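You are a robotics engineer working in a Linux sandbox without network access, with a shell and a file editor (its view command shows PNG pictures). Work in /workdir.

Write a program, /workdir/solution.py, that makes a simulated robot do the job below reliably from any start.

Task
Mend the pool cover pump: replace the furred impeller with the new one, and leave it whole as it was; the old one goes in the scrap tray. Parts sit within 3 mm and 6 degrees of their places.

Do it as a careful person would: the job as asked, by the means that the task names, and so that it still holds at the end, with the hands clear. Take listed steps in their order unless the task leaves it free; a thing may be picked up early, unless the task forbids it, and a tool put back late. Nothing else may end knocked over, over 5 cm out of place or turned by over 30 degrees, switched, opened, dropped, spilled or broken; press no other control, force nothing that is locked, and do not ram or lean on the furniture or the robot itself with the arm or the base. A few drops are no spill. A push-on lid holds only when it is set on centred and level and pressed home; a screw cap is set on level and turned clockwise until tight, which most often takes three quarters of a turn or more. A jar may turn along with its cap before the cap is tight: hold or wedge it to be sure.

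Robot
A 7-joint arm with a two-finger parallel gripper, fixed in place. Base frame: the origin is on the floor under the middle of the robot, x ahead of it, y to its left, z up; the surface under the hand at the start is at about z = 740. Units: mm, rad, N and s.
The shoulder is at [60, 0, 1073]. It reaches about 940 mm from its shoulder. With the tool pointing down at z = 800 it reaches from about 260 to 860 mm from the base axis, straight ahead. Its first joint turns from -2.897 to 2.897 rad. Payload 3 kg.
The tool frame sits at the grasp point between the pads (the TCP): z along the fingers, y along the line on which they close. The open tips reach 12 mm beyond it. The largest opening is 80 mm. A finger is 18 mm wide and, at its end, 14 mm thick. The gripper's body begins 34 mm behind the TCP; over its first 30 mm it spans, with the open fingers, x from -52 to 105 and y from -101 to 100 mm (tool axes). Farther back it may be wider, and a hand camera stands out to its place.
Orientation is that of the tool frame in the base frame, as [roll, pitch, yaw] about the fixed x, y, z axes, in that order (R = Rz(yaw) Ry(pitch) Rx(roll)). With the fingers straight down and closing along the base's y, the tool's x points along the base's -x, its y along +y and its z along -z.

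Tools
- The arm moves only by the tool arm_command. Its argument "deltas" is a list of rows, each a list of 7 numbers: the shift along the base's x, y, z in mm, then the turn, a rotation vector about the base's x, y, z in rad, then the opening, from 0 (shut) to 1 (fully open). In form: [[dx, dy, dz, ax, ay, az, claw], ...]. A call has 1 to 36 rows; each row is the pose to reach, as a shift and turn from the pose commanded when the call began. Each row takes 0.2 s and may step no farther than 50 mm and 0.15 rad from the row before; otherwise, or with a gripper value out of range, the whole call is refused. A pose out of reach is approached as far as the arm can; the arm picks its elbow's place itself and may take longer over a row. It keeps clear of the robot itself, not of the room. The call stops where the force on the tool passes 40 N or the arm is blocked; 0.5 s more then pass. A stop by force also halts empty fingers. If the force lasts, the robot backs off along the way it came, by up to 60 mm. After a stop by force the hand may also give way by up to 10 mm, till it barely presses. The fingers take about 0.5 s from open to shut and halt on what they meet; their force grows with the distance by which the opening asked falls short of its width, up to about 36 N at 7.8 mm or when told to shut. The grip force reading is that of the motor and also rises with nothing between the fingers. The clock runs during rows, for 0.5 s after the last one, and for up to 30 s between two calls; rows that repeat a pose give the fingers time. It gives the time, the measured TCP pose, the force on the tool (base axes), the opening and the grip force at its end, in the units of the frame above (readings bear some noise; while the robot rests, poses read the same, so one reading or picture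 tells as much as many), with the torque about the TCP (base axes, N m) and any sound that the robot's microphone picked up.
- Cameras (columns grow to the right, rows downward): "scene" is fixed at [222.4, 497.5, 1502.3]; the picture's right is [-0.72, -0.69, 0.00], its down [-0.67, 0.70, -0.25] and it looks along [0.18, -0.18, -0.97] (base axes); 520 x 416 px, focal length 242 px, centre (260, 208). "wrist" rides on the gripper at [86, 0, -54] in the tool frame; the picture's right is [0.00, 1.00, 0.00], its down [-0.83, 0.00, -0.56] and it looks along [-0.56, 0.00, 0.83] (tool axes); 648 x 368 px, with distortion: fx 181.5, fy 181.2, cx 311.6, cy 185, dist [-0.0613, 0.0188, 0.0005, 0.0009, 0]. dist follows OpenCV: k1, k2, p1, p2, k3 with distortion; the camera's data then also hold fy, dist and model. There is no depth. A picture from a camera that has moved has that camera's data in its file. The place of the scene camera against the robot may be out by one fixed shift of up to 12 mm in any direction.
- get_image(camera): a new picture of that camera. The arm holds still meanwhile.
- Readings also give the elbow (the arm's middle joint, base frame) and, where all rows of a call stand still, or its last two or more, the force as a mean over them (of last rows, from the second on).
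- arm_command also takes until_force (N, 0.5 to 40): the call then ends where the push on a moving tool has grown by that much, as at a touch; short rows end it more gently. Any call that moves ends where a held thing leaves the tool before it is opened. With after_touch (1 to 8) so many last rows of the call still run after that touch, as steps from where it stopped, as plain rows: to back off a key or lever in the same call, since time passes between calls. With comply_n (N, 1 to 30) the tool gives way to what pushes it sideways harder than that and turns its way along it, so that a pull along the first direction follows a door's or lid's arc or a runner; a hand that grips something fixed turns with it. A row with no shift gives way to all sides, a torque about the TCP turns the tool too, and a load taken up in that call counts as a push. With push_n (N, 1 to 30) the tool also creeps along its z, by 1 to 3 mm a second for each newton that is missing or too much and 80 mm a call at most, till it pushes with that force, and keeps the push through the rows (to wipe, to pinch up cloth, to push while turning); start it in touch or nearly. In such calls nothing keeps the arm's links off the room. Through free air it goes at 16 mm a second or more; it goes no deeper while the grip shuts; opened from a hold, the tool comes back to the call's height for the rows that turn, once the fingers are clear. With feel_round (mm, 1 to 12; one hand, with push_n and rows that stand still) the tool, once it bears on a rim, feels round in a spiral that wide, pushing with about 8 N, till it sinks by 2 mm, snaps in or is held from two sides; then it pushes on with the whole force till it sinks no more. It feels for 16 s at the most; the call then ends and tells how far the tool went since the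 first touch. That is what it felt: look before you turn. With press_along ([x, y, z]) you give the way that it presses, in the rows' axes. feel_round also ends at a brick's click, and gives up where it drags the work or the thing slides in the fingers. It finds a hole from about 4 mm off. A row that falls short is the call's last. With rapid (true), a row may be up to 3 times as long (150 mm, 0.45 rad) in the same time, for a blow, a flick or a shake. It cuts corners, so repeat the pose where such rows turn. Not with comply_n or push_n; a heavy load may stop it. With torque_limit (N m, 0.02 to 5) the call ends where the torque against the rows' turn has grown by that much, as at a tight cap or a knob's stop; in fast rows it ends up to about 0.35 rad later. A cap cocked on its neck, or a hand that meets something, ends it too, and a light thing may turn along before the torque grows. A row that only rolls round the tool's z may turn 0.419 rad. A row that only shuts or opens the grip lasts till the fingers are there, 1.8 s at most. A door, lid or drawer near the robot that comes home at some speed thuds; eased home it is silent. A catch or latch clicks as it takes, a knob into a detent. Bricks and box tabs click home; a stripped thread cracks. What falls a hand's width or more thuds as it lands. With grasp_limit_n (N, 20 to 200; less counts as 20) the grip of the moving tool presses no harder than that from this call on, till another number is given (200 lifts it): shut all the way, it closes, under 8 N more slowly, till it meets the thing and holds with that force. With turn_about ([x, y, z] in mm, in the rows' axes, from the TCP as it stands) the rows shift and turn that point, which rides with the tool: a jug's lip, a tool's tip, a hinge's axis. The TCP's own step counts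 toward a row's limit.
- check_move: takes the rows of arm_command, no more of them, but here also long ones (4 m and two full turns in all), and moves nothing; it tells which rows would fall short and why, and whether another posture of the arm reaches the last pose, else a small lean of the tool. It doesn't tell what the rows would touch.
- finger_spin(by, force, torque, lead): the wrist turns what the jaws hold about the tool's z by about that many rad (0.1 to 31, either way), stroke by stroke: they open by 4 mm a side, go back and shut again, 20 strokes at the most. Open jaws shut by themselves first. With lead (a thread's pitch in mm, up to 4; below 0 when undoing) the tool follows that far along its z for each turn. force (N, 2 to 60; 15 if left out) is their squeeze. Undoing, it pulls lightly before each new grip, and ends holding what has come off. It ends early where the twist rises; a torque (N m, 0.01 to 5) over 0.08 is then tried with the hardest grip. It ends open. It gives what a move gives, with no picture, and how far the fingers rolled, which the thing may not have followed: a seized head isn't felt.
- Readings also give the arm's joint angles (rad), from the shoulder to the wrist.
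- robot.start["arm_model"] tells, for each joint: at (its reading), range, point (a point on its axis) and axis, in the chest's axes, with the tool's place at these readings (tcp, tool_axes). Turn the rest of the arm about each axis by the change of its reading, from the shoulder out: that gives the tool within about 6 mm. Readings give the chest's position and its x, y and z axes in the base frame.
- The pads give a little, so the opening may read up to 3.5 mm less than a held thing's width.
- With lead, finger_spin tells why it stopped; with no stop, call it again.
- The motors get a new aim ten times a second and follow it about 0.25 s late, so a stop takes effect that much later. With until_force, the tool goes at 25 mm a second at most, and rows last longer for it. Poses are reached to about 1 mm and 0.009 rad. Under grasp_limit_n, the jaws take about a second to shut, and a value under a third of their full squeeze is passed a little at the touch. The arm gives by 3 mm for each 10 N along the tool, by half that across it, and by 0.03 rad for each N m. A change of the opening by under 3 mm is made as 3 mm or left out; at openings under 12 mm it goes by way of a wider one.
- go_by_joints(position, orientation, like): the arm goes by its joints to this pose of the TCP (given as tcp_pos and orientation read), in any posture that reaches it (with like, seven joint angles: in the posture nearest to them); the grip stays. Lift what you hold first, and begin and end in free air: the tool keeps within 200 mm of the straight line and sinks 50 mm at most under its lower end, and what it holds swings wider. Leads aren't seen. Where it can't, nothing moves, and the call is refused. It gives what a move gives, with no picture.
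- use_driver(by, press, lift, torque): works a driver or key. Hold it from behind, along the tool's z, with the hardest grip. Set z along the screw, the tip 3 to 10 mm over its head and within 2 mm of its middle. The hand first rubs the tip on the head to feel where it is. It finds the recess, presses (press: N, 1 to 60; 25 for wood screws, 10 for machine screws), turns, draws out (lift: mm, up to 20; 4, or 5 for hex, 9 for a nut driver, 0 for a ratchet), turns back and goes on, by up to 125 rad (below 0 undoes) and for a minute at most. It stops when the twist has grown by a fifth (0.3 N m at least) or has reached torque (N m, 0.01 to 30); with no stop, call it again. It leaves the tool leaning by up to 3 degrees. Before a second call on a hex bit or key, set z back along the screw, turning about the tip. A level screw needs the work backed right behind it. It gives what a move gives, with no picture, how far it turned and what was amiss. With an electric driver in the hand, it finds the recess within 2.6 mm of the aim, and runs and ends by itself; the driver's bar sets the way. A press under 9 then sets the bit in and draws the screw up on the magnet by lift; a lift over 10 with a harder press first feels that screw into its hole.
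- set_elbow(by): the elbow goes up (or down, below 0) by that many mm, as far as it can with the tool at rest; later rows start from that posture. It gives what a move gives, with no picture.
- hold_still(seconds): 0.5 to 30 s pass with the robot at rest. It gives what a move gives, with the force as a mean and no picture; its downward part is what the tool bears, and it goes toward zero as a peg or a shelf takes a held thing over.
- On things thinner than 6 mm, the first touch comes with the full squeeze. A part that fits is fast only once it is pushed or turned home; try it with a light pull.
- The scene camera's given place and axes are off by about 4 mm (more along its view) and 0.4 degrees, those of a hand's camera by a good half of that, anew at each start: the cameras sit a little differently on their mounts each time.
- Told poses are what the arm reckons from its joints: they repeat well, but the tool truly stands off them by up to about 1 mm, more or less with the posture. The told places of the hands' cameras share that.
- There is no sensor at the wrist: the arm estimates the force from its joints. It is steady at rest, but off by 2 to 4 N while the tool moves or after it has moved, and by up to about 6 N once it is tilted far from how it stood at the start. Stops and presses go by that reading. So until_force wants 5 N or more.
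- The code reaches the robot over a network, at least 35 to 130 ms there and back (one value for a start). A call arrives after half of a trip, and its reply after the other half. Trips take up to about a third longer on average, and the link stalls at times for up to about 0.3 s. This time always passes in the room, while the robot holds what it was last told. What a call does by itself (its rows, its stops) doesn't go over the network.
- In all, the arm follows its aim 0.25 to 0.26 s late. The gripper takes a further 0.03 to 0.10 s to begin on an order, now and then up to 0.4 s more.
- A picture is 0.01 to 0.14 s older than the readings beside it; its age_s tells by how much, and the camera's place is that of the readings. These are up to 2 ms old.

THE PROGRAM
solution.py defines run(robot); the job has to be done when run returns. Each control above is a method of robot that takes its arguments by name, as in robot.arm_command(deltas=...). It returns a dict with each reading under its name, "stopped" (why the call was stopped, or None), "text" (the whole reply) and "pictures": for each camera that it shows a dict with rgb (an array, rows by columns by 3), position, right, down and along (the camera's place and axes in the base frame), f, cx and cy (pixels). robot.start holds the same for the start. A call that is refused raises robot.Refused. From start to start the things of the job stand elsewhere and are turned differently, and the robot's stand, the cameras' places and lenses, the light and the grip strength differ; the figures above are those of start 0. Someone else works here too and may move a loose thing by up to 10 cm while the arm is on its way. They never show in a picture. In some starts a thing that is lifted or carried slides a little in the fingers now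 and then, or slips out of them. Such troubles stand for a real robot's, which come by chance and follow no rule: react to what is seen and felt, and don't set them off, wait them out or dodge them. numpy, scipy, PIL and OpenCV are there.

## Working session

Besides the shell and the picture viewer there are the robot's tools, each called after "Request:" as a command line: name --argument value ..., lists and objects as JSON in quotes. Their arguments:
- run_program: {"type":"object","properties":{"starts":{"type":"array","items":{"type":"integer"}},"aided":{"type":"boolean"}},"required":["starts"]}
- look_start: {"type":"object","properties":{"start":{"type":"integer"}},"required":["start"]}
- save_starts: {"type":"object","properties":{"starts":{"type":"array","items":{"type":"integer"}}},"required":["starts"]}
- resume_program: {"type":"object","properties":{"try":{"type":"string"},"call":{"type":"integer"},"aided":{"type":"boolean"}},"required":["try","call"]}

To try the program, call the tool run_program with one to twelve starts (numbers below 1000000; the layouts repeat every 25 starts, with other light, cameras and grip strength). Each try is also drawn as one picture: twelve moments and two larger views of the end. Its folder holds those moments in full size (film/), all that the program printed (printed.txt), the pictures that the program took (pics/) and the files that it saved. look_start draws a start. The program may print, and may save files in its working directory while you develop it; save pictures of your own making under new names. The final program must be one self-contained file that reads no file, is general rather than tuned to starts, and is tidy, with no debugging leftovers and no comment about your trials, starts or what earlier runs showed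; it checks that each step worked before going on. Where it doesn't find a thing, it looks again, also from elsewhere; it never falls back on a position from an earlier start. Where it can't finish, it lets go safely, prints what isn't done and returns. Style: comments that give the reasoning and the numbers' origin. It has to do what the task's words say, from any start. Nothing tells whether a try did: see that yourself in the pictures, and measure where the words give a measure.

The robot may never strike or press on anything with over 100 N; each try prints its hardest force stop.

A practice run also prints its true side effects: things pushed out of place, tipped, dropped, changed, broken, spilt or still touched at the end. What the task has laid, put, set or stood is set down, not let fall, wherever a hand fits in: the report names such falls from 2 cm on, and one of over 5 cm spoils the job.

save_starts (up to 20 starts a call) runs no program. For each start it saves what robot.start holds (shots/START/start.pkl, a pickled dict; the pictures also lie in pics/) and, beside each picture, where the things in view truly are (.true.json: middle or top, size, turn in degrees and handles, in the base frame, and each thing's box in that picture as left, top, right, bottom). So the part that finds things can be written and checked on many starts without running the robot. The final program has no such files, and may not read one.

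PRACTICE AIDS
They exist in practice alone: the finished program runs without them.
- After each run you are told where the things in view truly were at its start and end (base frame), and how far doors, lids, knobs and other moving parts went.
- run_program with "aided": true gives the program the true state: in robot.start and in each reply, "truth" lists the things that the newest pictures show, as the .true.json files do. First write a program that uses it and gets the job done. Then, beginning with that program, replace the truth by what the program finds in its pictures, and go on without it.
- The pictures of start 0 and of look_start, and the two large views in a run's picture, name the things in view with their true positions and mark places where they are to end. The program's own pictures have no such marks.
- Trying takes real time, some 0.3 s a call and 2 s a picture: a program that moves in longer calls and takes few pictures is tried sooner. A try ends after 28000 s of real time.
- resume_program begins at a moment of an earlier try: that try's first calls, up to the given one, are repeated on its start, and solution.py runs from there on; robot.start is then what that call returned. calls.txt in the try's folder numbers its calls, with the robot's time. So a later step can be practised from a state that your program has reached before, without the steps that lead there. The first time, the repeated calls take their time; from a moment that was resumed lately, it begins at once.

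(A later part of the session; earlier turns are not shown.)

```bash
cd /workdir; cat src/g_job.py
```

```text
# ------------------------------------------------------------------ planning
# Where on its axis each part may be taken (height of the TCP over its foot, width there), best first.
# The cage goes by its knob, since a pad can catch in its slots; the chamber by its wall, since the foam is loose.
# An impeller goes by its wheel: deep where there is room, by the vanes alone in the well, or by its magnet.
WHEEL = ((45, 41), (50, 41), (55.5, 41), (57.5, 41), (20, 19))
WALL = tuple((height, 57) for height in (28, 30, 33, 36, 20, 12))
GRIPS = {'cage': ((82.5, 21), (85, 21), (15, 65)), 'chamber': WALL, 'bare chamber': (*WALL, (50, 24)),
         'foam': ((17, 49), (20, 49), (13, 49)), 'old impeller': WHEEL, 'new impeller': WHEEL}
PUSH_FITS = ('cage', 'chamber', 'bare chamber')  # the others just drop into place
KIND = {name: name.split()[-1] for name in GRIPS}
NIP = 3  # the opening for a shove
HOVER = 48  # from this far over a grasp the camera sees the whole part beyond the fingers

# A place for a part: its cost in planning, where, the point under the part's middle, and its tilt (None: as it is).
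Target = namedtuple('Target', 'cost where spot tilt')
Plan = namedtuple('Plan', 'grasp width opening release target')


def strain(az, lean, p):
    """The hand works best looking outward and leaning a little that way."""
    return ((lean - rad(10)) / rad(20)) ** 2 + ((az - outward(p)) / rad(60)) ** 2


def lean_for(tilt, part, tool):
    """The lean at which a tool that holds the part as it does now gives it that tilt."""
    tipped = math.atan2(part.R[:, 2] @ heading(tool.az), part.R[2, 2])
    return tool.lean + (0 if tilt is None else tipped - math.copysign(tilt, tipped))


class Planner(Scene):
    """Chooses grasps and places. Costs only rank the choices; one unit is worth about 100 mm of carrying."""

    def __init__(self, robot):
        super().__init__(robot)
        self.home_yaw = {}  # how each kind of part was turned on the pump
        self.unlucky = []  # the tool's poses at which something went wrong

    def crowding(self, name, spots, away_from=None):
        """What each of these spots on the table costs as a place for the part."""
        # Away from the bench's edge is better, since a part that tips over rolls. Far out, the hand can't lean.
        cost = np.maximum((BENCH - spots) @ ACROSS - 80, 0) / 50
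        cost += (np.maximum(norm((spots - SHOULDER)[:, :2], axis=1) - 700, 0) / 16) ** 2
        for thing in self.others(name):
            room = np.min([thing.distance(spots + up * Z) for up in (5, 30, 60)], axis=0)
            # The hand's body reaches 100 mm to each side, its open fingers 65; the body passes over low things.
            cost += np.maximum((75 if thing.name in ('tray', 'holder') else 110) - room, 0) / 10
            cost += np.clip(60 - room, 0, 30)
            # The new impeller tips over easily, and standing it up again takes more room.
            cost += np.maximum(200 - room, 0) / {'new impeller': 70, away_from: 5}.get(thing.name, np.inf)
        ring = spots + np.array([r * heading(rad(a)) for r in (25, 70) for a in range(0, 360, 45)])[:, None]
        bare = np.max([view.rather(TABLE, GREY, view.project(ring)) * view.inside(view.project(ring))
                       for view in self.overview], axis=0).mean(axis=0)
        return cost + 10 * np.maximum(0.7 - bare, 0)

    def parking_spots(self, name, near, away_from=None):
        """Bare table close to near and well clear of everything else; the best few, with their costs."""
        along = np.cross(Z, ACROSS)
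        spots = np.array([BENCH + a * ACROSS + b * along for a in range(-180, 61, 15) for b in range(-450, 451, 15)])
        # A part that slips just over bare table stays upright, but one that falls on something tumbles and rolls.
        ways = spots + (flat(near) + TABLE_Z * Z - spots) * np.linspace(0, 1, 12)[:, None, None] + 5 * Z
        room = np.min([thing.distance(ways.reshape(-1, 3)) for thing in self.others(name)], axis=0)
        rough = (room.reshape(len(ways), -1) < 50).mean(axis=0)
        cost = self.crowding(name, spots, away_from) + (1 + 3 * rough) * norm(spots - near, axis=1) / 100
        found = []
        while len(found) < 4:
            found.append((cost.min(), spots[np.argmin(cost)]))
            cost[norm(spots - found[-1][1], axis=1) < 90] = np.inf
        return found

    def targets(self, part, where, away_from):
        """Where the part may go now. What can't get there in one go is set on the table first, more upright."""
        spots = self.parking_spots(part.name, part.middle, away_from)
        found = []
        for rank, rest in enumerate(tilt for tilt in RESTS[part.name] if tilt == 0 or rad(tilt + 25) < part.tilt):
            # Let go 15 degrees short, a part settles by itself; not so an impeller on its narrow foot.
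            for short in (0, 15) if part.tilt > rad(30) and (rest or 'impeller' not in part.name) else (0,):
                found += [Target(30 + 40 * rank + short + cost, 'table', spot, rad(rest + short))
                          for cost, spot in spots]
        # The last resort is to move it as it lies, to where there is more room.
        found += [Target(150 + cost, 'table', spot, None)
                  for cost, spot in spots if norm(flat(spot - part.middle)) > 50]
        if where == 'pump' and part.tilt < rad(30):
            found.append(Target(0, where, self.seated(part.name).p, 0))
        if where == 'tray':
            tray, tilt = self.things['tray'], 0 if part.tilt < rad(30) else None
            found += [Target((abs(a) + abs(b)) / 40, where, tray.p + tray.R @ (a, b, 4), tilt)
                      for a in (-24, 0, 24) for b in (-16, 0, 16)]
        return found

    def grasps(self, part):
        """Each way to take the part, whatever is in the way: (cost, pose, width, whether it can be tipped so)."""
        if rad(9) < part.tilt < rad(171):
            ways = bearing(part.R[:, 2]) + np.radians((0, 180))
        elif 'impeller' in part.name:  # the pads close on two opposite vanes
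            ways = part.yaw + np.radians(range(90, 450, 60))
        else:
            ways = outward(part.p) + np.radians(range(0, 360, 20))
        upright = [(lean, 0) for lean in range(-65, 61, 5)]
        lying = abs(part.tilt - rad(90)) < rad(25)
        slants = upright + [(0, roll) for roll in (-24, -12, 12, 24) if lying]  # a roll about its axis reaches farther
        holds = [(3 * rank, part.at(height), width, ways, slants, True)
                 for rank, (height, width) in enumerate(GRIPS[part.name])]
        if lying:
            # A short part can also be taken end to end. Any is safer a little way up between the pads,
            # but taken by the fingertips it leaves the hand's body more room.
            if part.name not in ('cage', 'foam'):
                holds.append((15, part.middle, 62, ways + rad(90), upright, False))
            holds += [(cost + extra, p + up * Z, *rest)
                      for cost, p, *rest in holds for extra, up in ((-2, -5), (25, 5))]
        for cost, p, width, ways, slants, tips in holds:
            for way, (lean, roll) in itertools.product(ways, np.radians(slants)):
                pose = Pose(p, unwound(way, p), lean, roll)
                if pose.in_reach() and pose.shifted(70 * Z).in_reach():
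                    extra = strain(pose.az, lean, p) + abs(roll) / rad(1) + 20 * sum(map(pose.is_like, self.unlucky))
                    yield cost + extra, pose, width, tips and not roll

    def turns(self, part, grasp, target):
        """The hand's headings and lean that give the part the target's tilt, and on the pump its old turn."""
        lean, ways = lean_for(target.tilt, part, grasp), outward(target.spot) + np.radians((0, -45, 45, -90, 90, 180))
        if target.where == 'pump':
            ways = grasp.az + self.things['pump'].yaw + self.home_yaw.get(KIND[part.name], 0) - part.yaw
            ways += np.radians(range(0, 360, 60) if 'impeller' in part.name else (0,))
        # A part that is left lying is easiest to stand up with its axis across the arm.
        ahead = (target.tilt != 0 and target.where == 'table') * (part.R[:, 2] @ heading(grasp.az))
        for az in (unwound(way, target.spot) for way in ways) if abs(lean) < rad(76) else ():
            yield strain(az, lean, target.spot) + 8 * abs(ahead * math.cos(az - outward(target.spot))), az, lean

    def landing(self, target, az, lean):
        """The tool pose in which the held part rests on the target."""
        pose = Pose(np.zeros(3), az, lean)
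        part = self.carried(pose)
        pose = pose.shifted(target.spot - flat(part.middle) - (part.p[2] if part.tilt < rad(3) else part.lowest) * Z)
        if target.where == 'pump' and 'impeller' in part.name:
            # The fingertips can't follow into the collar. The last few mm the impeller slides down its well alone.
            tips = 12 * math.cos(lean) + 9 * abs(math.sin(lean))
            pose = pose.at_height(max(pose.p[2], TABLE_Z + ENTRY[part.name] + 2 + tips))
        return pose

    def room_to_open(self, pose, part, width):
        """An opening with which the hand can go straight down to pose, round the part, and up again; or None."""
        things = [part, *(thing for thing in self.things.values() if thing.name != part.name)]

        def fits(gap, ups):  # with 2 mm to spare: poses are reached to about 1 mm, and told to about 1 mm
            return all(hand.lowest > TABLE_Z + 2 and all(hand.clears(thing, 2) for thing in things)
                       for hand in (pose.shifted(up * Z).hand(gap) for up in ups))

        if pose.in_reach() and fits(width + 6, (0,)):
            gaps = (min(gap, FULL_OPENING) for gap in (width + 22, width + 12, 70) if gap > width)
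            return next((gap for gap in gaps if fits(gap, (0, 7, 16, 28, 45, 70))), None)
        return None

    def plan(self, part, where, away_from=None):
        """The cheapest pair of grasp and release that is clear of everything and that the arm can do; or None."""
        targets, grasps = self.targets(part, where, away_from), list(self.grasps(part))
        options = sorted((cost + target.cost + extra, k, n, az, lean)
                         for k, (cost, grasp, _, tips) in enumerate(grasps)
                         for n, target in enumerate(targets) if tips or target.tilt is None
                         for extra, az, lean in self.turns(part, grasp, target))
        openings, refusals = {}, 0
        for _, k, n, az, lean in options:
            _, grasp, width, _ = grasps[k]
            if k not in openings:
                openings[k] = self.room_to_open(grasp, part, width)
            if not openings[k]:
                continue
            self.hold(part, grasp)
            release = self.landing(targets[n], az, lean)
            result, self.held = self.carried(release), None
            if not (release.shifted(70 * Z).in_reach() and self.room_to_open(release, result, width)):
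                continue
            if self.arm.can_pass([pose.shifted(up * Z) for pose in (grasp, release) for up in (70, 0, 70)]):
                return Plan(grasp, width, openings[k], release, targets[n])
            refusals += 1
            if refusals % 3 == 0:  # most likely it is the grasp that is at fault
                openings[k] = None
            if refusals > 40:
                break
        return None

    def lanes(self, part):
        """Shifts along the table that take the part past everything, those to the least crowded spots first."""
        shifts = np.array([length * heading(rad(a)) for length in (40, 80, 120) for a in range(0, 360, 15)])
        paths = part.middle + shifts[:, None] * np.linspace(0, 1, 13)[:, None]
        room = np.min([thing.distance(paths.reshape(-1, 3)) for thing in self.others(part.name)], axis=0)
        # It may brush what it lies against: it then rolls along that.
        girth = max(solid.half[1] for solid in part.shape.solids)
        passes = room.reshape(len(shifts), -1).min(axis=1) > min(room[0] - 4, girth + 4)
        cost = self.crowding(part.name, flat(part.middle) + TABLE_Z * Z + shifts) + norm(shifts, axis=1) / 60
        return [shifts[k] for k in np.argsort(cost) if passes[k]]

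    def plan_shove(self, part):
        """The first and last pose of a push with the shut fingers that brings the part into the open; or None."""
        others, edges = self.others(part.name), part.edges - flat(part.middle)

        def fits(poses, things):
            hands = (pose.hand(NIP) for pose in poses)
            return all(hand.lowest > TABLE_Z + 2 and all(hand.clears(thing, 2) for thing in things) for hand in hands)

        # Low and upright is best. Higher up the hand's body passes over more, and aslant it reaches farther.
        slants = np.radians(sorted(itertools.product(range(-36, 37, 12), range(-24, 25, 12)), key=norm))
        for shift, z in itertools.product(self.lanes(part), np.arange(TABLE_Z + 18, edges[:, 2].max() + 2, 8)):
            way = unit(shift)
            back = -(edges[edges[:, 2] > z - 16] @ way).min()  # of what the fingertips reach down to
            p = flat(part.middle - (back + 22) * way) + z * Z
            for (lean, roll), spin in itertools.product(slants, range(0, 360, 30)):
                start = Pose(p, unwound(bearing(way) + rad(spin), p), lean, roll)
                end = start.shifted(shift + 10 * way)
                path = [start.shifted(70 * Z), start, end, end.shifted(70 * Z)]
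                if (all(pose.in_reach() for pose in path) and not any(map(start.is_like, self.unlucky))
                        and fits((start.shifted(up * Z) for up in (0, 16, 40, 70)), [*others, part])
                        and fits((start.towards(end, share) for share in (1, 0.8, 0.6, 0.4, 0.2)), others)
                        and fits((end.shifted(up * Z) for up in (16, 40, 70)), others) and self.arm.can_pass(path)):
                    return start, end
        return None


# ------------------------------------------------------------------ handling the parts
PRESS = 35  # push fits take up to about 25 N, the force reading may be 6 N off, and a move stops at 40 N


class Hands(Planner):
    """Carries out the plans, with a look or a touch to check each move."""

    def __init__(self, robot):
        super().__init__(robot)
        self.placed = None  # the part that the hand has just put where it belongs
        self.home = self.arm.pose

    def refresh(self, name):
        """Look at a part from where the hand is; False if it is not about where it was thought to be."""
        before, view = self.things[name].copy(), self.look()
        if self.on_pump(before):
            pump = self.things['pump'].copy()
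            self.update('pump', view)
            moved = self.things['pump'].R @ pump.R.T
            self.things[name] = Thing(name, self.things['pump'].p + moved @ (before.p - pump.p), moved @ before.R)
        self.update(name, view)
        now = self.things[name]
        return norm(now.middle - before.middle) < 7 and now.R[:, 2] @ before.R[:, 2] > math.cos(rad(12))

    def approach(self, name, where, away_from=None):
        """Go over the part, till two looks agree on where it is. Gives the plan, or None if there is none."""
        settled = False
        for _ in range(6):
            plan = self.plan(self.things[name], where, away_from)
            if plan:
                self.arm.opening = plan.opening
                self.travel(plan.grasp.shifted(HOVER * Z))
            if settled or not plan:
                return plan
            settled = self.refresh(name)
        raise Mishap(f"the {name} keeps moving")

    def grasp(self, name, plan):
        part = self.things[name]
        self.arm.lower(plan.grasp.p[2], force=8)
        if self.arm.p[2] > plan.grasp.p[2] + 4:
            raise Mishap(f"the fingers met something over the {name}")

        # A last look with the part between the open fingers; from this close it is good to a fraction of a mm.
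        self.confirm(name, [self.look()])
        shift = flat(self.things[name].middle - part.middle + plan.grasp.p - self.arm.p)
        if norm(shift) > 6 or self.things[name].R[:, 2] @ part.R[:, 2] < math.cos(rad(15)):
            raise Mishap(f"the {name} isn't between the fingers")
        if norm(shift) > 0.8:
            self.arm.follow([self.arm.pose.shifted(shift)], 2, until_force=8)
        self.arm.open_to(0)
        if not 0.6 * plan.width < self.arm.gap < plan.width + 6:
            self.arm.open_to(plan.opening)
            raise Mishap(f"the fingers didn't close on the {name} as they should")
        self.hold(self.things.pop(name), self.arm)
        self.home_yaw.setdefault(KIND[name], self.carried(self.arm).yaw - self.things['pump'].yaw)

    def lift(self):
        """The first 14 mm slowly: a push fit lets go within them, and the load must then be the part's alone."""
        start = self.arm.pose
        if not self.arm.follow([start.shifted(14 * Z)], 2) or self.arm.push < -12:
            self.arm.lower(start.p[2])
            self.release(self.arm.gap + 20)
            raise Mishap("the part didn't come free")

    def release(self, opening):
        """Open, and rise to where the part can be seen."""
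        self.things[self.held.name], self.held = self.carried(self.arm), None
        self.arm.open_to(opening)
        self.arm.move(self.arm.pose.shifted(HOVER * Z), step=12)

    def aim(self, target):
        """The landing pose for the part as it now sits in the hand."""
        pose = self.arm.pose
        landing = self.landing(target, pose.az, lean_for(target.tilt, self.carried(self.arm), pose))
        if abs(landing.lean - pose.lean) < rad(3) or landing.in_reach() and self.is_free(landing.hand(self.arm.gap), 1):
            return landing
        return self.landing(target, pose.az, pose.lean)

    def set_down(self, target, pose, width):
        """Carry the part to its place on the table or in the tray, and let go once it touches."""
        name = self.held.name
        self.travel(pose.shifted(36 * Z))
        view = self.look()
        self.check_hold(view)
        if target.where == 'tray':
            inside = (target.spot - self.things['tray'].p) @ self.things['tray'].R
            self.update('tray', view)
            target = target._replace(spot=self.things['tray'].p + self.things['tray'].R @ inside)
        landing = self.aim(target)
        self.travel(landing.shifted(24 * Z))
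        if self.arm.lower(landing.p[2], beyond=25):
            raise Mishap(f"the {name} touched nothing")
        if self.arm.p[2] > landing.p[2] + 15:  # more than a slide in the fingers would explain
            self.check_hold(self.look())
            if self.carried(self.arm).lowest > target.spot[2] + 8:
                raise Mishap(f"something is in the {name}'s way")
        self.release(self.room_to_open(self.arm.pose.shifted(2 * Z), self.carried(self.arm), width) or width + 12)
        self.update(name, self.look())

    def insert(self, target, pose):
        """Lower the held part onto its seat. Where it catches on a rim, try again a little to each side."""
        name = self.held.name

        def over_entry(tool, by):
            return tool.shifted((TABLE_Z + ENTRY[name] + by - self.carried(tool).p[2]) * Z)

        self.travel(over_entry(pose, self.slack(pose) + 4))
        self.check_hold(self.look())
        pose = self.aim(target)
        # The fits leave about 2 mm of play, and the pictures are least sure along the camera's heading.
        for ahead, left in ((0, 0), (0, 0), (1.6, 0), (-1.6, 0), (0, 1.6), (0, -1.6), (3, 0), (-3, 0)):
            self.travel(over_entry(pose, 18))
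            view = self.look()
            self.check_hold(view)
            self.update('pump', view)
            target = target._replace(spot=self.seated(name).p + turn(Z, pose.az) @ (ahead, left, 0))
            pose = self.aim(target)
            self.travel(over_entry(pose, 18))
            self.arm.move(self.arm.pose.shifted(flat(target.spot - self.carried(self.arm).p)), step=2)
            self.arm.lower(pose.p[2], beyond=4 if name in PUSH_FITS else 0)
            if self.is_in(name):
                return
        raise Mishap(f"the {name} won't go onto its seat")

    def is_in(self, name):
        """After lowering: is the held part on its seat, and if it is a push fit, has it snapped home?"""
        # A chamber that has caught stands 4 mm high. The magnet in its well and the foam on its spout are
        # guided for 28 mm or more, so they are safe well before they are down.
        seat = self.seated(name).p[2]
        limit = seat + (3 if name in PUSH_FITS else 18)
        if self.carried(self.arm).p[2] > limit:
            self.check_hold(self.look())  # an early touch may only mean that it has slid down in the fingers
            if self.carried(self.arm).p[2] > limit + 2:
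                return False
        if name in PUSH_FITS:
            if self.arm.p[2] - seat > GRIPS[name][0][0] + 9:
                return True  # too little of it is left between the pads to press by; it is taken anew
            if not self.arm.press(PRESS):
                return False
        self.placed = name
        return True

    def handle(self, name, where, away_from=None):
        """One move of the part toward where it is wanted; False if I see no way to take it."""
        plan = self.approach(name, where, away_from)
        if not plan:
            return False
        self.grasp(name, plan)
        self.placed = None
        self.lift()
        if plan.target.where == 'pump':
            self.insert(plan.target, plan.release)
            self.release(min(plan.width + 20, FULL_OPENING))
            self.refresh(name)
        else:
            self.set_down(plan.target, plan.release, plan.width)
            self.placed = name if plan.target.where == 'tray' else None
        return True

    def shove(self, name):
        """Push a part that can't be taken where it is into the open, slowly; False if I see no way to."""
        stroke = self.things[name].lowest < TABLE_Z + 20 and self.plan_shove(self.things[name])
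        if not stroke:
            return False
        start, end = stroke
        self.arm.opening = NIP
        self.travel(start.shifted(70 * Z))
        self.lost.append(self.things[name])
        self.unlucky.append(start)  # if the part is still there afterwards, try another way
        if not self.arm.lower(start.p[2]):
            raise Mishap(f"the hand met something beside the {name}")
        self.arm.follow([end], 3, until_force=7)
        self.things[name].p += self.arm.p - start.p
        self.arm.follow([self.arm.pose.towards(start, 0.1)], 3)
        self.withdraw()
        return True

    def make_room(self, name):
        """Set the nearest loose neighbour of this part farther off; False if there is none that I can move."""
        part = self.things[name]
        near = [other for other in self.others(name) if other.name in GRIPS and other.lowest < TABLE_Z + 20
                and not self.in_tray(other) and not other.clears(part, 150)]
        near.sort(key=lambda other: norm(other.middle - part.middle))
        return any(self.handle(other.name, 'table', away_from=name) for other in near)

    def bring(self, name, where):
        """Move the part toward where it is wanted, or else make that possible."""
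        if name != 'foam' and 'foam' in self.things and self.things['foam'].lowest > TABLE_Z + 20:
            name, where = 'foam', 'table'  # it has landed on something, where it would be in the way
        if not (self.handle(name, where) or self.make_room(name) or self.shove(name)):
            self.lost.append(self.things[name])
            raise Mishap(f"I see no way to take the {name}")

    def in_tray(self, part):
        tray = self.things['tray']
        inside = (part.middle - tray.p) @ tray.R
        return abs(inside[0]) < 56 and abs(inside[1]) < 46 and part.lowest < TABLE_Z + 10

    def recover(self):
        """After a mishap: note what has fallen, rise clear, and put down what is still held."""
        self.arm.wait(3)  # what fell may still be rolling
        if self.held and self.arm.gap < SHUT:
            self.lost.append(self.carried(self.arm))
            self.held = None
        if not self.held:
            return self.withdraw()
        if self.held.name == 'chamber' and self.arm.gap < 53:
            # Its wall has slid past the fingertips, 16 mm or more, and has left the foam between them.
            body = self.carried(self.arm)
            self.lost.append(Thing('bare chamber', body.p))
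            self.hold(Thing('foam', body.at(SEAT['foam'] - SEAT['chamber']) - 16 * Z, body.R), self.arm)
        self.arm.follow([self.arm.pose.shifted(35 * Z)], 4)  # enough to draw the foam off its spout
        self.arm.unflip()
        self.check_hold(self.look())
        self.seek_lost()
        spot = self.parking_spots(self.held.name, self.arm.p)[0][1]
        target = Target(0, 'table', spot, 0 if self.carried(self.arm).tilt < rad(30) else None)
        return self.set_down(target, self.landing(target, outward(spot), 0.0), self.arm.gap)

    def withdraw(self):
        self.arm.opening = max(self.arm.opening, NIP)
        self.arm.follow([within_reach(self.arm.pose.at_height(min(self.arm.p[2] + 70, 1045)))], 12)
        self.arm.open_to(FULL_OPENING)
        self.arm.unflip()

    def let_go(self):
        """Whatever state things are in: leave nothing in the hand, and take it back to where it began."""
        self.lost.clear()
        with contextlib.suppress(Mishap, Stuck, self.robot.Refused):
            if self.held:
                self.recover()
        with contextlib.suppress(Mishap, self.robot.Refused):
            if self.held:
                self.arm.lower(TABLE_Z + 12)
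                self.release(min(self.arm.gap + 20, FULL_OPENING))
        with contextlib.suppress(Mishap, self.robot.Refused):
            self.withdraw()
            self.travel(self.home)


# ------------------------------------------------------------------ the job
class Job(Hands):
    """Each step does one move at most and gives True once a look has shown that it is done."""

    def known_as(self, name):
        return 'bare chamber' if name == 'chamber' and 'bare chamber' in self.things else name

    def loosen(self, name):
        """From now on this part is a thing of its own."""
        if self.fast and self.fast[-1].name == name:
            self.fast.pop()
            self.things[name] = self.seated(name)
            self.reshape_pump()

    def take_off(self, name):
        name = self.known_as(name)
        self.loosen(name)
        if self.things[name].lowest < TABLE_Z + 20:
            return True
        self.bring(name, 'table')
        return False

    def scrap(self, name):
        self.loosen(name)
        if self.in_tray(self.things[name]):  # if it fell in, it is set down properly where the fingers can get at it
            return self.placed == name or not self.handle(name, 'tray')
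        self.bring(name, 'tray')
        return False

    def put_on(self, name):
        name = self.known_as(name)
        part, pump = self.things[name], self.things['pump']
        if self.placed == name and norm(part.p - self.seated(name).p) < 3 and part.tilt < rad(6):
            self.fast.append(Thing(name, SEAT[name] * Z, pump.R.T @ self.things.pop(name).R))
            self.reshape_pump()
            return True
        self.bring(name, 'pump')
        return False

    def put_foam_back(self):
        return 'foam' not in self.things or self.put_on('foam')

    def still_scrapped(self, name):
        views = self.close_views(self.things['tray'].middle, 280)
        self.update('tray', *views)
        self.update(name, *views)
        if self.in_tray(self.things[name]):
            return True
        self.bring(name, 'tray')
        return False

    def attempt(self, step):
        """Repeat a step till it is done. Righting a part that has fallen badly takes five moves or so."""
        mishaps, failed = 0, False
        for _ in range(25):
            try:
                if failed:
                    self.recover()
                failed = False
                self.seek_lost()
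                if step():
                    return
            except (Mishap, self.robot.Refused) as mishap:
                mishaps, failed = mishaps + 1, True
                self.unlucky.append(self.arm.pose)
                if mishaps > 10:
                    raise Stuck(mishap) from mishap
                print(f"{mishap}; trying again")
        raise Stuck("I am getting nowhere")


def run(robot):
    job = Job(robot)
    todo = {"find the things": job.take_stock,
            "take off the cage": partial(job.take_off, 'cage'),
            "take off the chamber": partial(job.take_off, 'chamber'),
            "put the old impeller in the tray": partial(job.scrap, 'old impeller'),
            "fit the new impeller": partial(job.put_on, 'new impeller'),
            "refit the chamber": partial(job.put_on, 'chamber'),
            "refit its foam if that came off": job.put_foam_back,
            "refit the cage": partial(job.put_on, 'cage'),
            "see that the old impeller is still in the tray": partial(job.still_scrapped, 'old impeller')}
    try:
        for task in list(todo):
            job.attempt(todo[task])
            del todo[task]
        print("The pump is mended.")
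    except Stuck as reason:
        print(f"Stopped: {reason}. Not done: {'; '.join(todo)}.")
    finally:
        job.let_go()
```

```bash
cd /workdir; cat src/f_world.py; cat inj2.py; cat mk.sh; cat tail.py | head -80
```

```text
# ------------------------------------------------------------------ knowing where things are
# Heights over the pump's foot: where each part's foot belongs, and the top of what it has to pass on its way there.
SEAT = {'old impeller': 54.5, 'new impeller': 54.5, 'chamber': 88, 'bare chamber': 88, 'foam': 120, 'cage': 88}
ENTRY = {'old impeller': 95, 'new impeller': 95, 'chamber': 116, 'bare chamber': 116, 'foam': 148, 'cage': 148}
ACROSS = heading(rad(45))  # the bench stands ahead and to the left; its near edge is 330 to 400 mm away
BENCH = 680 * ACROSS + TABLE_Z * Z
CARRY = 21  # mm a row with a part in the hand: 0.1 m/s, so a part that slips isn't flung
RESTING = (8, 8, 0.05, 0.01, 0.01, 5)  # the spread for a part whose height and tilt are known
# Stations for wide pictures: (heading in degrees, distance, camera's turn from outward in degrees). The first round
# takes in the whole bench; the next two see behind things, from the far side and from the flanks.
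SURVEYS = (((25, 420, 0), (50, 400, 0), (75, 420, 0)),
           ((25, 680, 90), (50, 700, 170), (75, 680, -90)),
           ((0, 400, 20), (50, 330, 0), (100, 400, -20)))


class Scene:
    """What is known of the things on the bench, and the moves that keep that up to date."""

    def __init__(self, robot):
        self.robot, self.arm = robot, Arm(robot)
        self.things = {}
        self.held = None  # the part in the hand, in the tool frame
        self.fast = []  # the parts that are part of the pump, from the inside out, in the pump's frame
        self.lost = []  # the parts that have fallen, as they were last known
        self.mount = np.zeros(6)
        self.overview = []

    def others(self, name=None):
        """All known things but this one, the held part among them."""
        held = [self.carried(self.arm)] if self.held else []
        return [thing for thing in [*self.things.values(), *held] if thing.name != name]

    def carried(self, tool):
        return Thing(self.held.name, tool.p + tool.R @ self.held.p, tool.R @ self.held.R)

    def hold(self, part, tool):
        self.held = Thing(part.name, (part.p - tool.p) @ tool.R, tool.R.T @ part.R)

    def slack(self, tool):
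        """How far the held part could slide down and still hang between the fingertips, 12 mm beyond the TCP."""
        return np.clip(self.carried(tool).edges[:, 2].max() - tool.p[2] + 12, 12, 44)

    def seated(self, name, yaw=0.0):
        pump = self.things['pump']
        return Thing(name, pump.at(SEAT[name]), pump.R @ turn(Z, yaw))

    def on_pump(self, part):
        return norm(flat(part.p - self.things['pump'].p)) < 22 and part.p[2] > TABLE_Z + 45 and part.tilt < rad(30)

    def reshape_pump(self):
        """The pump is seen, and moves, as one with its parts; the outer two hide the rest."""
        cover = [solid._replace(centre=centre, axes=axes)
                 for part in self.fast[-2:] for solid, centre, axes in part.solids()]
        self.things['pump'].shape = Shape(*SHAPES['pump'].solids, *cover)

    def look(self):
        picture = self.robot.get_image(camera='wrist')['pictures']['wrist']
        return View(picture, Thing('hand', self.arm.p, self.arm.R, hand_in_sight(round(self.arm.gap))), self.mount)

    # -------------------------------------------------------------- getting about
    def is_free(self, body, margin, above=TABLE_Z):
        return body.lowest >= above + margin and all(body.clears(thing, margin) for thing in self.things.values())

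    def safe_height(self, pose, floor, slide):
        """The least height, from the pose's own up, that is clear, even if a held part slides down by that much."""
        def is_clear():
            if self.held and not (self.is_free(self.carried(pose), 16)
                                  and self.is_free(self.carried(pose.shifted(-slide * Z)), 4, above=0)):
                return False
            return self.is_free(pose.hand(self.arm.gap), 9, floor)

        while not is_clear():
            pose = pose.shifted(5 * Z)
        return pose.p[2]

    def travel(self, goal):
        """Up, over and down to goal. A part is carried low and gently, so that it comes to no harm if it slips."""
        start, low = self.arm.pose, self.held and not self.lost
        # Else the hand passes over the height of any loose part (85 mm): one may stand where I haven't seen it.
        floor = TABLE_Z + (80 if extent(start, goal) > 60 and not low else 0)
        slide = self.slack(start) if self.held and extent(start, goal) > 20 else 0
        way = [start]
        for a, b in legs(start, goal):
            way += [a.towards(b, share) for share in np.linspace(0, 1, 1 + math.ceil(extent(a, b) / 20))[1:]]
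        way = [pose.at_height(min(start.p[2], goal.p[2])) for pose in way]
        heights = np.array([self.safe_height(pose, floor, slide) for pose in way])
        # Be up one step before an obstacle, stay up till one step after it, and don't dip between two.
        heights = np.max([heights, np.r_[heights[1:], goal.p[2]], np.r_[start.p[2], heights[:-1]]], axis=0)
        heights = np.minimum(np.maximum.accumulate(heights), np.maximum.accumulate(heights[::-1])[::-1])
        if not low:
            heights = np.maximum(heights, np.linspace(start.p[2], goal.p[2], len(way)))
        self.arm.move(*(pose.at_height(z) for pose, z in zip(way, heights)), goal, step=CARRY if self.held else 40)

    def survey(self, stations):
        """Pictures from 300 mm over the table, beginning at the nearer end of the row of stations."""
        poses = [Pose(flat(SHOULDER) + far * heading(rad(way)) + 1045 * Z, rad(way + spin))
                 for way, far, spin in stations]
        if norm(poses[-1].p - self.arm.p) < norm(poses[0].p - self.arm.p):
            poses.reverse()
        views = []
        for pose in poses:
            self.travel(pose)
            views.append(self.look())
        return views

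    def close_views(self, place, distance):
        """Two pictures of a place from different sides, with nothing in the way if that can be had."""
        options = []
        for spin, lean, far in itertools.product(range(-100, 200, 20), (0, 15, 30), (0, 40, 80, 140)):
            pose = Pose(place, outward(place) + rad(spin), rad(lean))
            # Aim a little under the camera's axis: the fingers fill the picture's other half.
            eye = place - (distance + far) * pose.R @ unit(np.array([-0.42, 0, 0.91]))
            pose = pose._replace(p=eye - pose.R @ CAMERA)
            if pose.p[2] > TABLE_Z + 100 and pose.in_reach():
                hidden = cast(self.others(), eye, unit(place - eye)[None])[0][0] < distance + far - 35
                options.append((400 * hidden + far + lean + abs(abs(spin) - 40) / 2, pose))
        poses = []
        for _, pose in sorted(options, key=lambda option: option[0]):
            if (len(poses) < 2 and all(abs(pose.az - other.az) > rad(55) for other in poses)
                    and self.is_free(pose.hand(FULL_OPENING), 15, TABLE_Z + 70) and self.arm.can_pass([pose])):
                poses.append(pose)
        views = []
        for pose in sorted(poses, key=lambda pose: abs(pose.az - self.arm.pose.az)):
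            self.travel(pose)
            views.append(self.look())
        return views or [self.look()]

    # -------------------------------------------------------------- seeing
    def keep(self, thing, views):
        """Note a thing's pose. A part that nearly rests in a known way is taken to: that fixes its distance better."""
        if thing.name == 'foam' and thing.tilt > rad(115):  # it is the same either way up
            thing = Thing('foam', 2 * thing.middle - thing.p, thing.R @ turn(X, math.pi))
        if thing.name in RESTS:
            scene = self.others(thing.name)
            rest = min(np.radians(RESTS[thing.name]), key=lambda tilt: abs(tilt - thing.tilt))
            R = turn(unit(np.cross(Z, thing.R[:, 2])), rest - thing.tilt) @ thing.R
            resting = Thing(thing.name, thing.middle - R @ thing.shape.centre, R)
            level = self.seated(thing.name).p[2] if self.on_pump(thing) else ground(scene, resting.middle[None])[0]
            drop = (resting.lowest if rest else resting.p[2]) - level
            if abs(rest - thing.tilt) < rad(8) and abs(drop) < 4:
                resting.p -= drop * Z
                if fit(resting, scene, views, RESTING, (3, 2)) > 0.45:
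                    thing = resting
        self.things[thing.name] = thing

    def confirm(self, name, views):
        """Fit the thing where it should be, or else seek it within the 10 cm by which someone may have moved it."""
        known, scene = self.things[name], self.others(name)
        backdrops = [Backdrop(view, scene) for view in views]
        thing = best_fit([known.copy()], backdrops, scene, spread_of(known), expected=True)
        if thing is None:
            thing = search(known, views, scene, known.middle, 125, self.hints(name))
            if thing is None:
                return False
            if name not in FIXTURES and max(thing.tilt, known.tilt) < rad(9):
                thing.R = thing.R @ turn(Z, known.yaw - thing.yaw)  # a round part doesn't show its turn
        self.keep(thing, views)
        return True

    def hints(self, name):
        """A part that fell over the pump may be on it again, at any depth."""
        if name not in SEAT:
            return []
        seat = self.seated(name)
        return [Thing(name, seat.p + up * Z, seat.R) for up in np.arange(0, ENTRY[name] - SEAT[name] + 8, 8)]

    def find(self, name, near=None, views=()):
        """Look for a thing: in these views, then near that place, then from ever more sides."""
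        like = self.things.pop(name, None) or Thing(name, BENCH)
        rounds = [lambda: views, lambda: [] if near is None else self.close_views(flat(near) + (TABLE_Z + 30) * Z, 270),
                  *(partial(self.survey, stations) for stations in SURVEYS)]
        for take in rounds:
            wide = take()
            thing = wide and search(like, wide, self.others(), BENCH, 480, self.hints(name), leaning=True)
            if thing:
                close = self.close_views(thing.middle, 2 * like.shape.radius + 100)
                thing = search(like, close, self.others(), thing.middle, 50, [thing, *self.hints(name)], leaning=True)
                if thing:
                    return self.keep(thing, close)
        if name != 'chamber':
            raise Stuck(f"I can't find the {name}")
        self.lost = [Thing(piece, like.p) for piece in ('foam', 'bare chamber')]
        raise Mishap("the chamber seems to have lost its foam")

    def seek_lost(self):
        while self.lost:
            self.find(self.lost[0].name, self.lost[0].middle, [self.look()])
            del self.lost[0]

    def update(self, name, *views):
        """Bring a thing's pose up to date from these views, or else go and look for it."""
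        if self.confirm(name, views):
            return
        if not self.held:
            self.find(name, self.things[name].middle)
        elif not self.confirm(name, self.close_views(self.things[name].middle, 330)):
            raise Mishap(f"I can't see the {name}")

    def check_hold(self, view):
        """Measure how the held part sits now: it may have slid down in the fingers, or swung between them."""
        believed, scene, tcp = self.carried(view.hand), self.others(self.held.name), view.hand.p
        backdrops = [Backdrop(view, scene)]
        slides = np.arange(0, max(self.slack(view.hand), 20) + 1, 4)
        for swings in ((0,), range(-90, 91, 12)):
            trials = [Thing(believed.name, tcp + R @ (believed.p - tcp) - slide * Z, R @ believed.R)
                      for R in (turn(view.hand.R[:, 1], rad(swing)) for swing in swings) for slide in slides]
            part = best_fit(trials, backdrops, scene, (5, 5, 5, 4, 4, 4), expected=True)
            if part:
                break
        else:
            return  # the fingers' gap says that it is there, so touch has to tell the rest
        if part.R[:, 2] @ believed.R[:, 2] > math.cos(rad(5)):  # one picture tells a tilt to a few degrees only
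            part = Thing(part.name, believed.p + part.middle - believed.middle, believed.R)
            fit(part, scene, [view], (4, 4, 4, 0.01, 0.01, 0.01), (3, 2, 2))
        self.hold(part, view.hand)

    def take_stock(self):
        """Find everything, and the camera's true place on the hand."""
        self.fast = [Thing(name, SEAT[name] * Z) for name in ('old impeller', 'chamber', 'cage')]
        self.things['pump'] = Thing('pump', BENCH)
        self.reshape_pump()
        like = self.things.pop('pump')
        for stations in SURVEYS:
            self.overview = self.survey(stations)
            pump = search(like, self.overview, [], BENCH, 430)
            if pump:
                break
        else:
            raise Stuck("I can't find the pump")
        self.things['pump'] = pump

        # With only the last joint turning, an error of the mount makes the pump seem to circle; that tells it.
        over = flat(SHOULDER) + min(norm(flat(pump.p - SHOULDER)), 740) * heading(outward(pump.p)) + 965 * Z
        views = []
        for spin in (-85, 0, 90, 180):
            self.travel(Pose(over, outward(over) + rad(spin)))
            views.append(self.look())
        fits = []
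        for quarter in range(4):  # from afar the outlet hardly shows, and without it the pump is square
            trial, self.mount[:] = Thing('pump', pump.p, pump.R @ turn(Z, rad(90 * quarter)), pump.shape), 0
            support = fit(trial, [], views, (8, 8, 0.7, 0.05, 0.05, 5), (8, 6, 4, 3, 2, 2), calibrate=True)
            fits.append((support, trial, self.mount.copy()))
        support, self.things['pump'], self.mount[:] = max(fits, key=lambda result: result[0])
        if support < 0.68:
            self.mount[:] = 0
            raise Mishap("the pump wasn't where I saw it")

        self.overview += views
        mark = search(Thing('print', BENCH), self.overview, self.others(), BENCH + 250 * heading(outward(BENCH)), 400)
        if mark:
            self.things['leaflet'] = Thing('leaflet', mark.p, mark.R)
        for name in ('tray', 'holder', 'new impeller'):
            thing = search(Thing(name, BENCH), self.overview, self.others(), BENCH, 430)
            if thing:
                self.keep(thing, self.overview)
            elif name != 'holder':  # the holder is only an obstacle
                self.find(name)
        return True

# ---- development: take the part higher than believed, to practise the handling of a slide
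_r2=[None]; _slid=[0]
def _slide(self,r,name,plan):
    if _r2[0] is None: _r2[0]=np.random.default_rng(int(self.robot.start['pictures']['wrist']['rgb'][::7,::7].astype(int).sum())+3)
    part=self.carried(self.arm)
    if part.tilt>0.1 or (self.on_pump(part) and (name=='cage' or name=='chamber' and _r2[0].random()<0.7)) or _slid[0]>3 or _r2[0].random()<0.15: return
    if name in ('foam','bare chamber'): return
    d={'chamber':_r2[0].choice([17,20,24,28,32]),'cage':_r2[0].uniform(4,9),'new impeller':_r2[0].choice([8,14,21]),'old impeller':_r2[0].choice([4,10])}[name]
    _slid[0]+=1; w=self.arm.gap
    self.arm.open_to(min(w+10,80)); self.arm.follow([self.arm.pose.shifted(d*Z)],4); self.arm.open_to(0)
    L('DROP (slide)',name,d,'gap',w,'->',self.arm.gap)
    self.arm.state=dict(self.arm.state,finger_gap=w)
_wrap(Hands,'grasp',post=_slide)
#!/bin/bash
# mk.sh dev: with logging; mk.sh: the plain program
cd /workdir; cat src/*.py > solution.py; [ "$1" = dev ] && cat tail.py $2 >> solution.py; python -c "import ast;ast.parse(open('solution.py').read())"


# ---- development logging
import pickle as _pk, time as _t, traceback as _tb
_log=open('log.txt','w'); _T={}; _J=[None]; _n=[0]
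_NM={'pool cover pump':'pump','strainer cage':'cage','pump chamber':'chamber','filter foam':'foam','furred impeller':'old impeller','new impeller':'new impeller','scrap':'tray','impeller holder':'holder'}
np.set_printoptions(suppress=True,precision=1,linewidth=200)
def L(*a): print('%6.1f'%_J[0].arm.state['clock'],*a,file=_log,flush=True)
def _ps(p): return '%s az%.0f l%.0f'%(np.round(p.p,1),np.degrees(p.az-outward(p.p)),np.degrees(p.lean))
def _ts(t):
    s='%s p%s tilt%.0f yaw%.0f'%(t.name,t.p,np.degrees(t.tilt),np.degrees(t.yaw))
    k=t.name.replace('bare ','')
    if k in _T and _T[k][1]==_n[0]:
        r=_T[k][0]; c=np.array(r.get('centre',r.get('top'))); m=t.at({'pump':47.5,'cage':42.5,'chamber':30,'bare chamber':30,'foam':12.7,'holder':16,'tray':4}.get(t.name,30.5))+(9*t.R[:,0] if t.name=='pump' else 0)
        s+=' ERR%s true tilt %s yaw %s'%(m-c,r.get('tilt'),r['yaw'])
    return s
class _Rob:
    def __init__(s,r): s.r=r; s.start=r.start; s.Refused=r.Refused; s.calls=0
    def __getattr__(s,k):
        def f(**kw):
            s.calls+=1; r=getattr(s.r,k)(**kw)
            if k=='get_image':
                _n[0]+=1
                for t in r.get('truth',[]):
                    if t['name'] in _NM: _T[_NM[t['name']]]=(t,_n[0])
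            elif k=='check_move':
                if 'short' in r['text']: L('   check_move',r['text'].split('(',1)[1][:45])
            else:
                h=[x for x in r['text'].split('\n') if 'heard' in x]
                if r['stopped'] or h: L('   #%d'%s.calls,(r['stopped'] or '').replace('the force on the tool changed by as much as was asked','TOUCH').split(';')[0][:90],h,'z',r['tcp_pos'][2],'F',r['ft_force'],'gap',r['finger_gap'])
            return r
        return f
def _wrap(cls,name,pre=None,post=None):
    f=getattr(cls,name)
    def g(self,*a,**k):
        if pre: pre(self,*a,**k)
        try: r=f(self,*a,**k)
        except (Mishap,Stuck) as e:
            if not hasattr(e,'seen'): e.seen=1; L('!! #%d'%self.robot.calls,name,repr(e))
            raise
        if post: post(self,r,*a,**k)
        return r
    setattr(cls,name,g)
def _save(self,v):
    _pk.dump(dict(pic=dict(rgb=v.rgb.astype(np.uint8),position=v.told_eye,right=v.told_axes[:,0],down=v.told_axes[:,1],along=v.told_axes[:,2],f=v.f[0],fy=v.f[1],cx=v.centre[0]+.5,cy=v.centre[1]+.5,dist=v.dist),hand=(v.hand.p,v.hand.R,self.arm.gap),mount=self.mount.copy(),
        things=[(t.name,t.p,t.R) for t in self.others()],fast=[(t.name,t.p,t.R) for t in self.fast],held=self.held and self.held.name,truth={k:t for k,(t,n) in _T.items() if n==_n[0]}),open('v%03d.pkl'%_n[0],'wb'))
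_wrap(Scene,'look',post=_save)
_wrap(Scene,'keep',post=lambda s,r,t,v:L(' v%d keep'%_n[0],_ts(t)))
_wrap(Scene,'confirm',post=lambda s,r,n,v:r or L(' v%d NOT CONFIRMED'%_n[0],n,_ts(s.things[n])))
_wrap(Scene,'find',pre=lambda s,n,*a:L('FIND',n))
_wrap(Scene,'check_hold',post=lambda s,r,v:L(' v%d hold'%_n[0],s.held.p,_ts(s.carried(v.hand)),'gap',s.arm.gap))
_wrap(Scene,'take_stock',post=lambda s,r:L('mount',s.mount[:3],np.degrees(s.mount[3:]),_ts(s.things['pump']),'MISSING' if len(s.things)<5 else '',list(s.things)))
_wrap(Planner,'plan',post=lambda s,r,p,*a:L(' plan',p.name,_ps(r.grasp),'w',r.width,r.opening,'->',r.target.where,r.target.tilt and round(np.degrees(r.target.tilt)),_ps(r.release)) if r else L(' NO PLAN',_ts(p)))
_wrap(Hands,'grasp',post=lambda s,r,n,w:L(' picked',n,s.held.p,'gap',s.arm.gap))
_wrap(Hands,'is_in',post=lambda s,r,n:L(' is_in',r,'foot',s.carried(s.arm).p-s.seated(n).p,'F',s.arm.state['ft_force']))
_wrap(Hands,'handle',pre=lambda s,n,w,**k:L('HANDLE #%d'%s.robot.calls,n,w,k or ''))
for _k in ('set_down','insert','lift','recover','travel','attempt','bring','approach'): _wrap(Job,_k)
def _mv(self,*way,_f=Arm.move,**k):
    try: _f(self,*way,**k)
    except Mishap as e:
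        if 'get there' in str(e): L('   move to',_ps(way[-1]),'ended',_ps(self.pose),self.state['joint angles'],[x for x in self.state['text'].split('\n') if 'reach' in x])
        raise
Arm.move=_mv
_init=Job.__init__
def _i(self,r): _J[0]=self; _init(self,r)
Job.__init__=_i
_run=run
def run(robot):
    t=_t.process_time()
    try: _run(_Rob(robot))
    except Exception: L(_tb.format_exc()); raise
    L('END cpu %.0f'%(_t.process_time()-t),'pics',_n[0])
_wrap(Planner,'plan_shove',post=lambda s,r,p:L(' SHOVE',_ts(p),r and (_ps(r[0]),'roll %.0f'%np.degrees(r[0].roll),r[1].p-r[0].p)))
```

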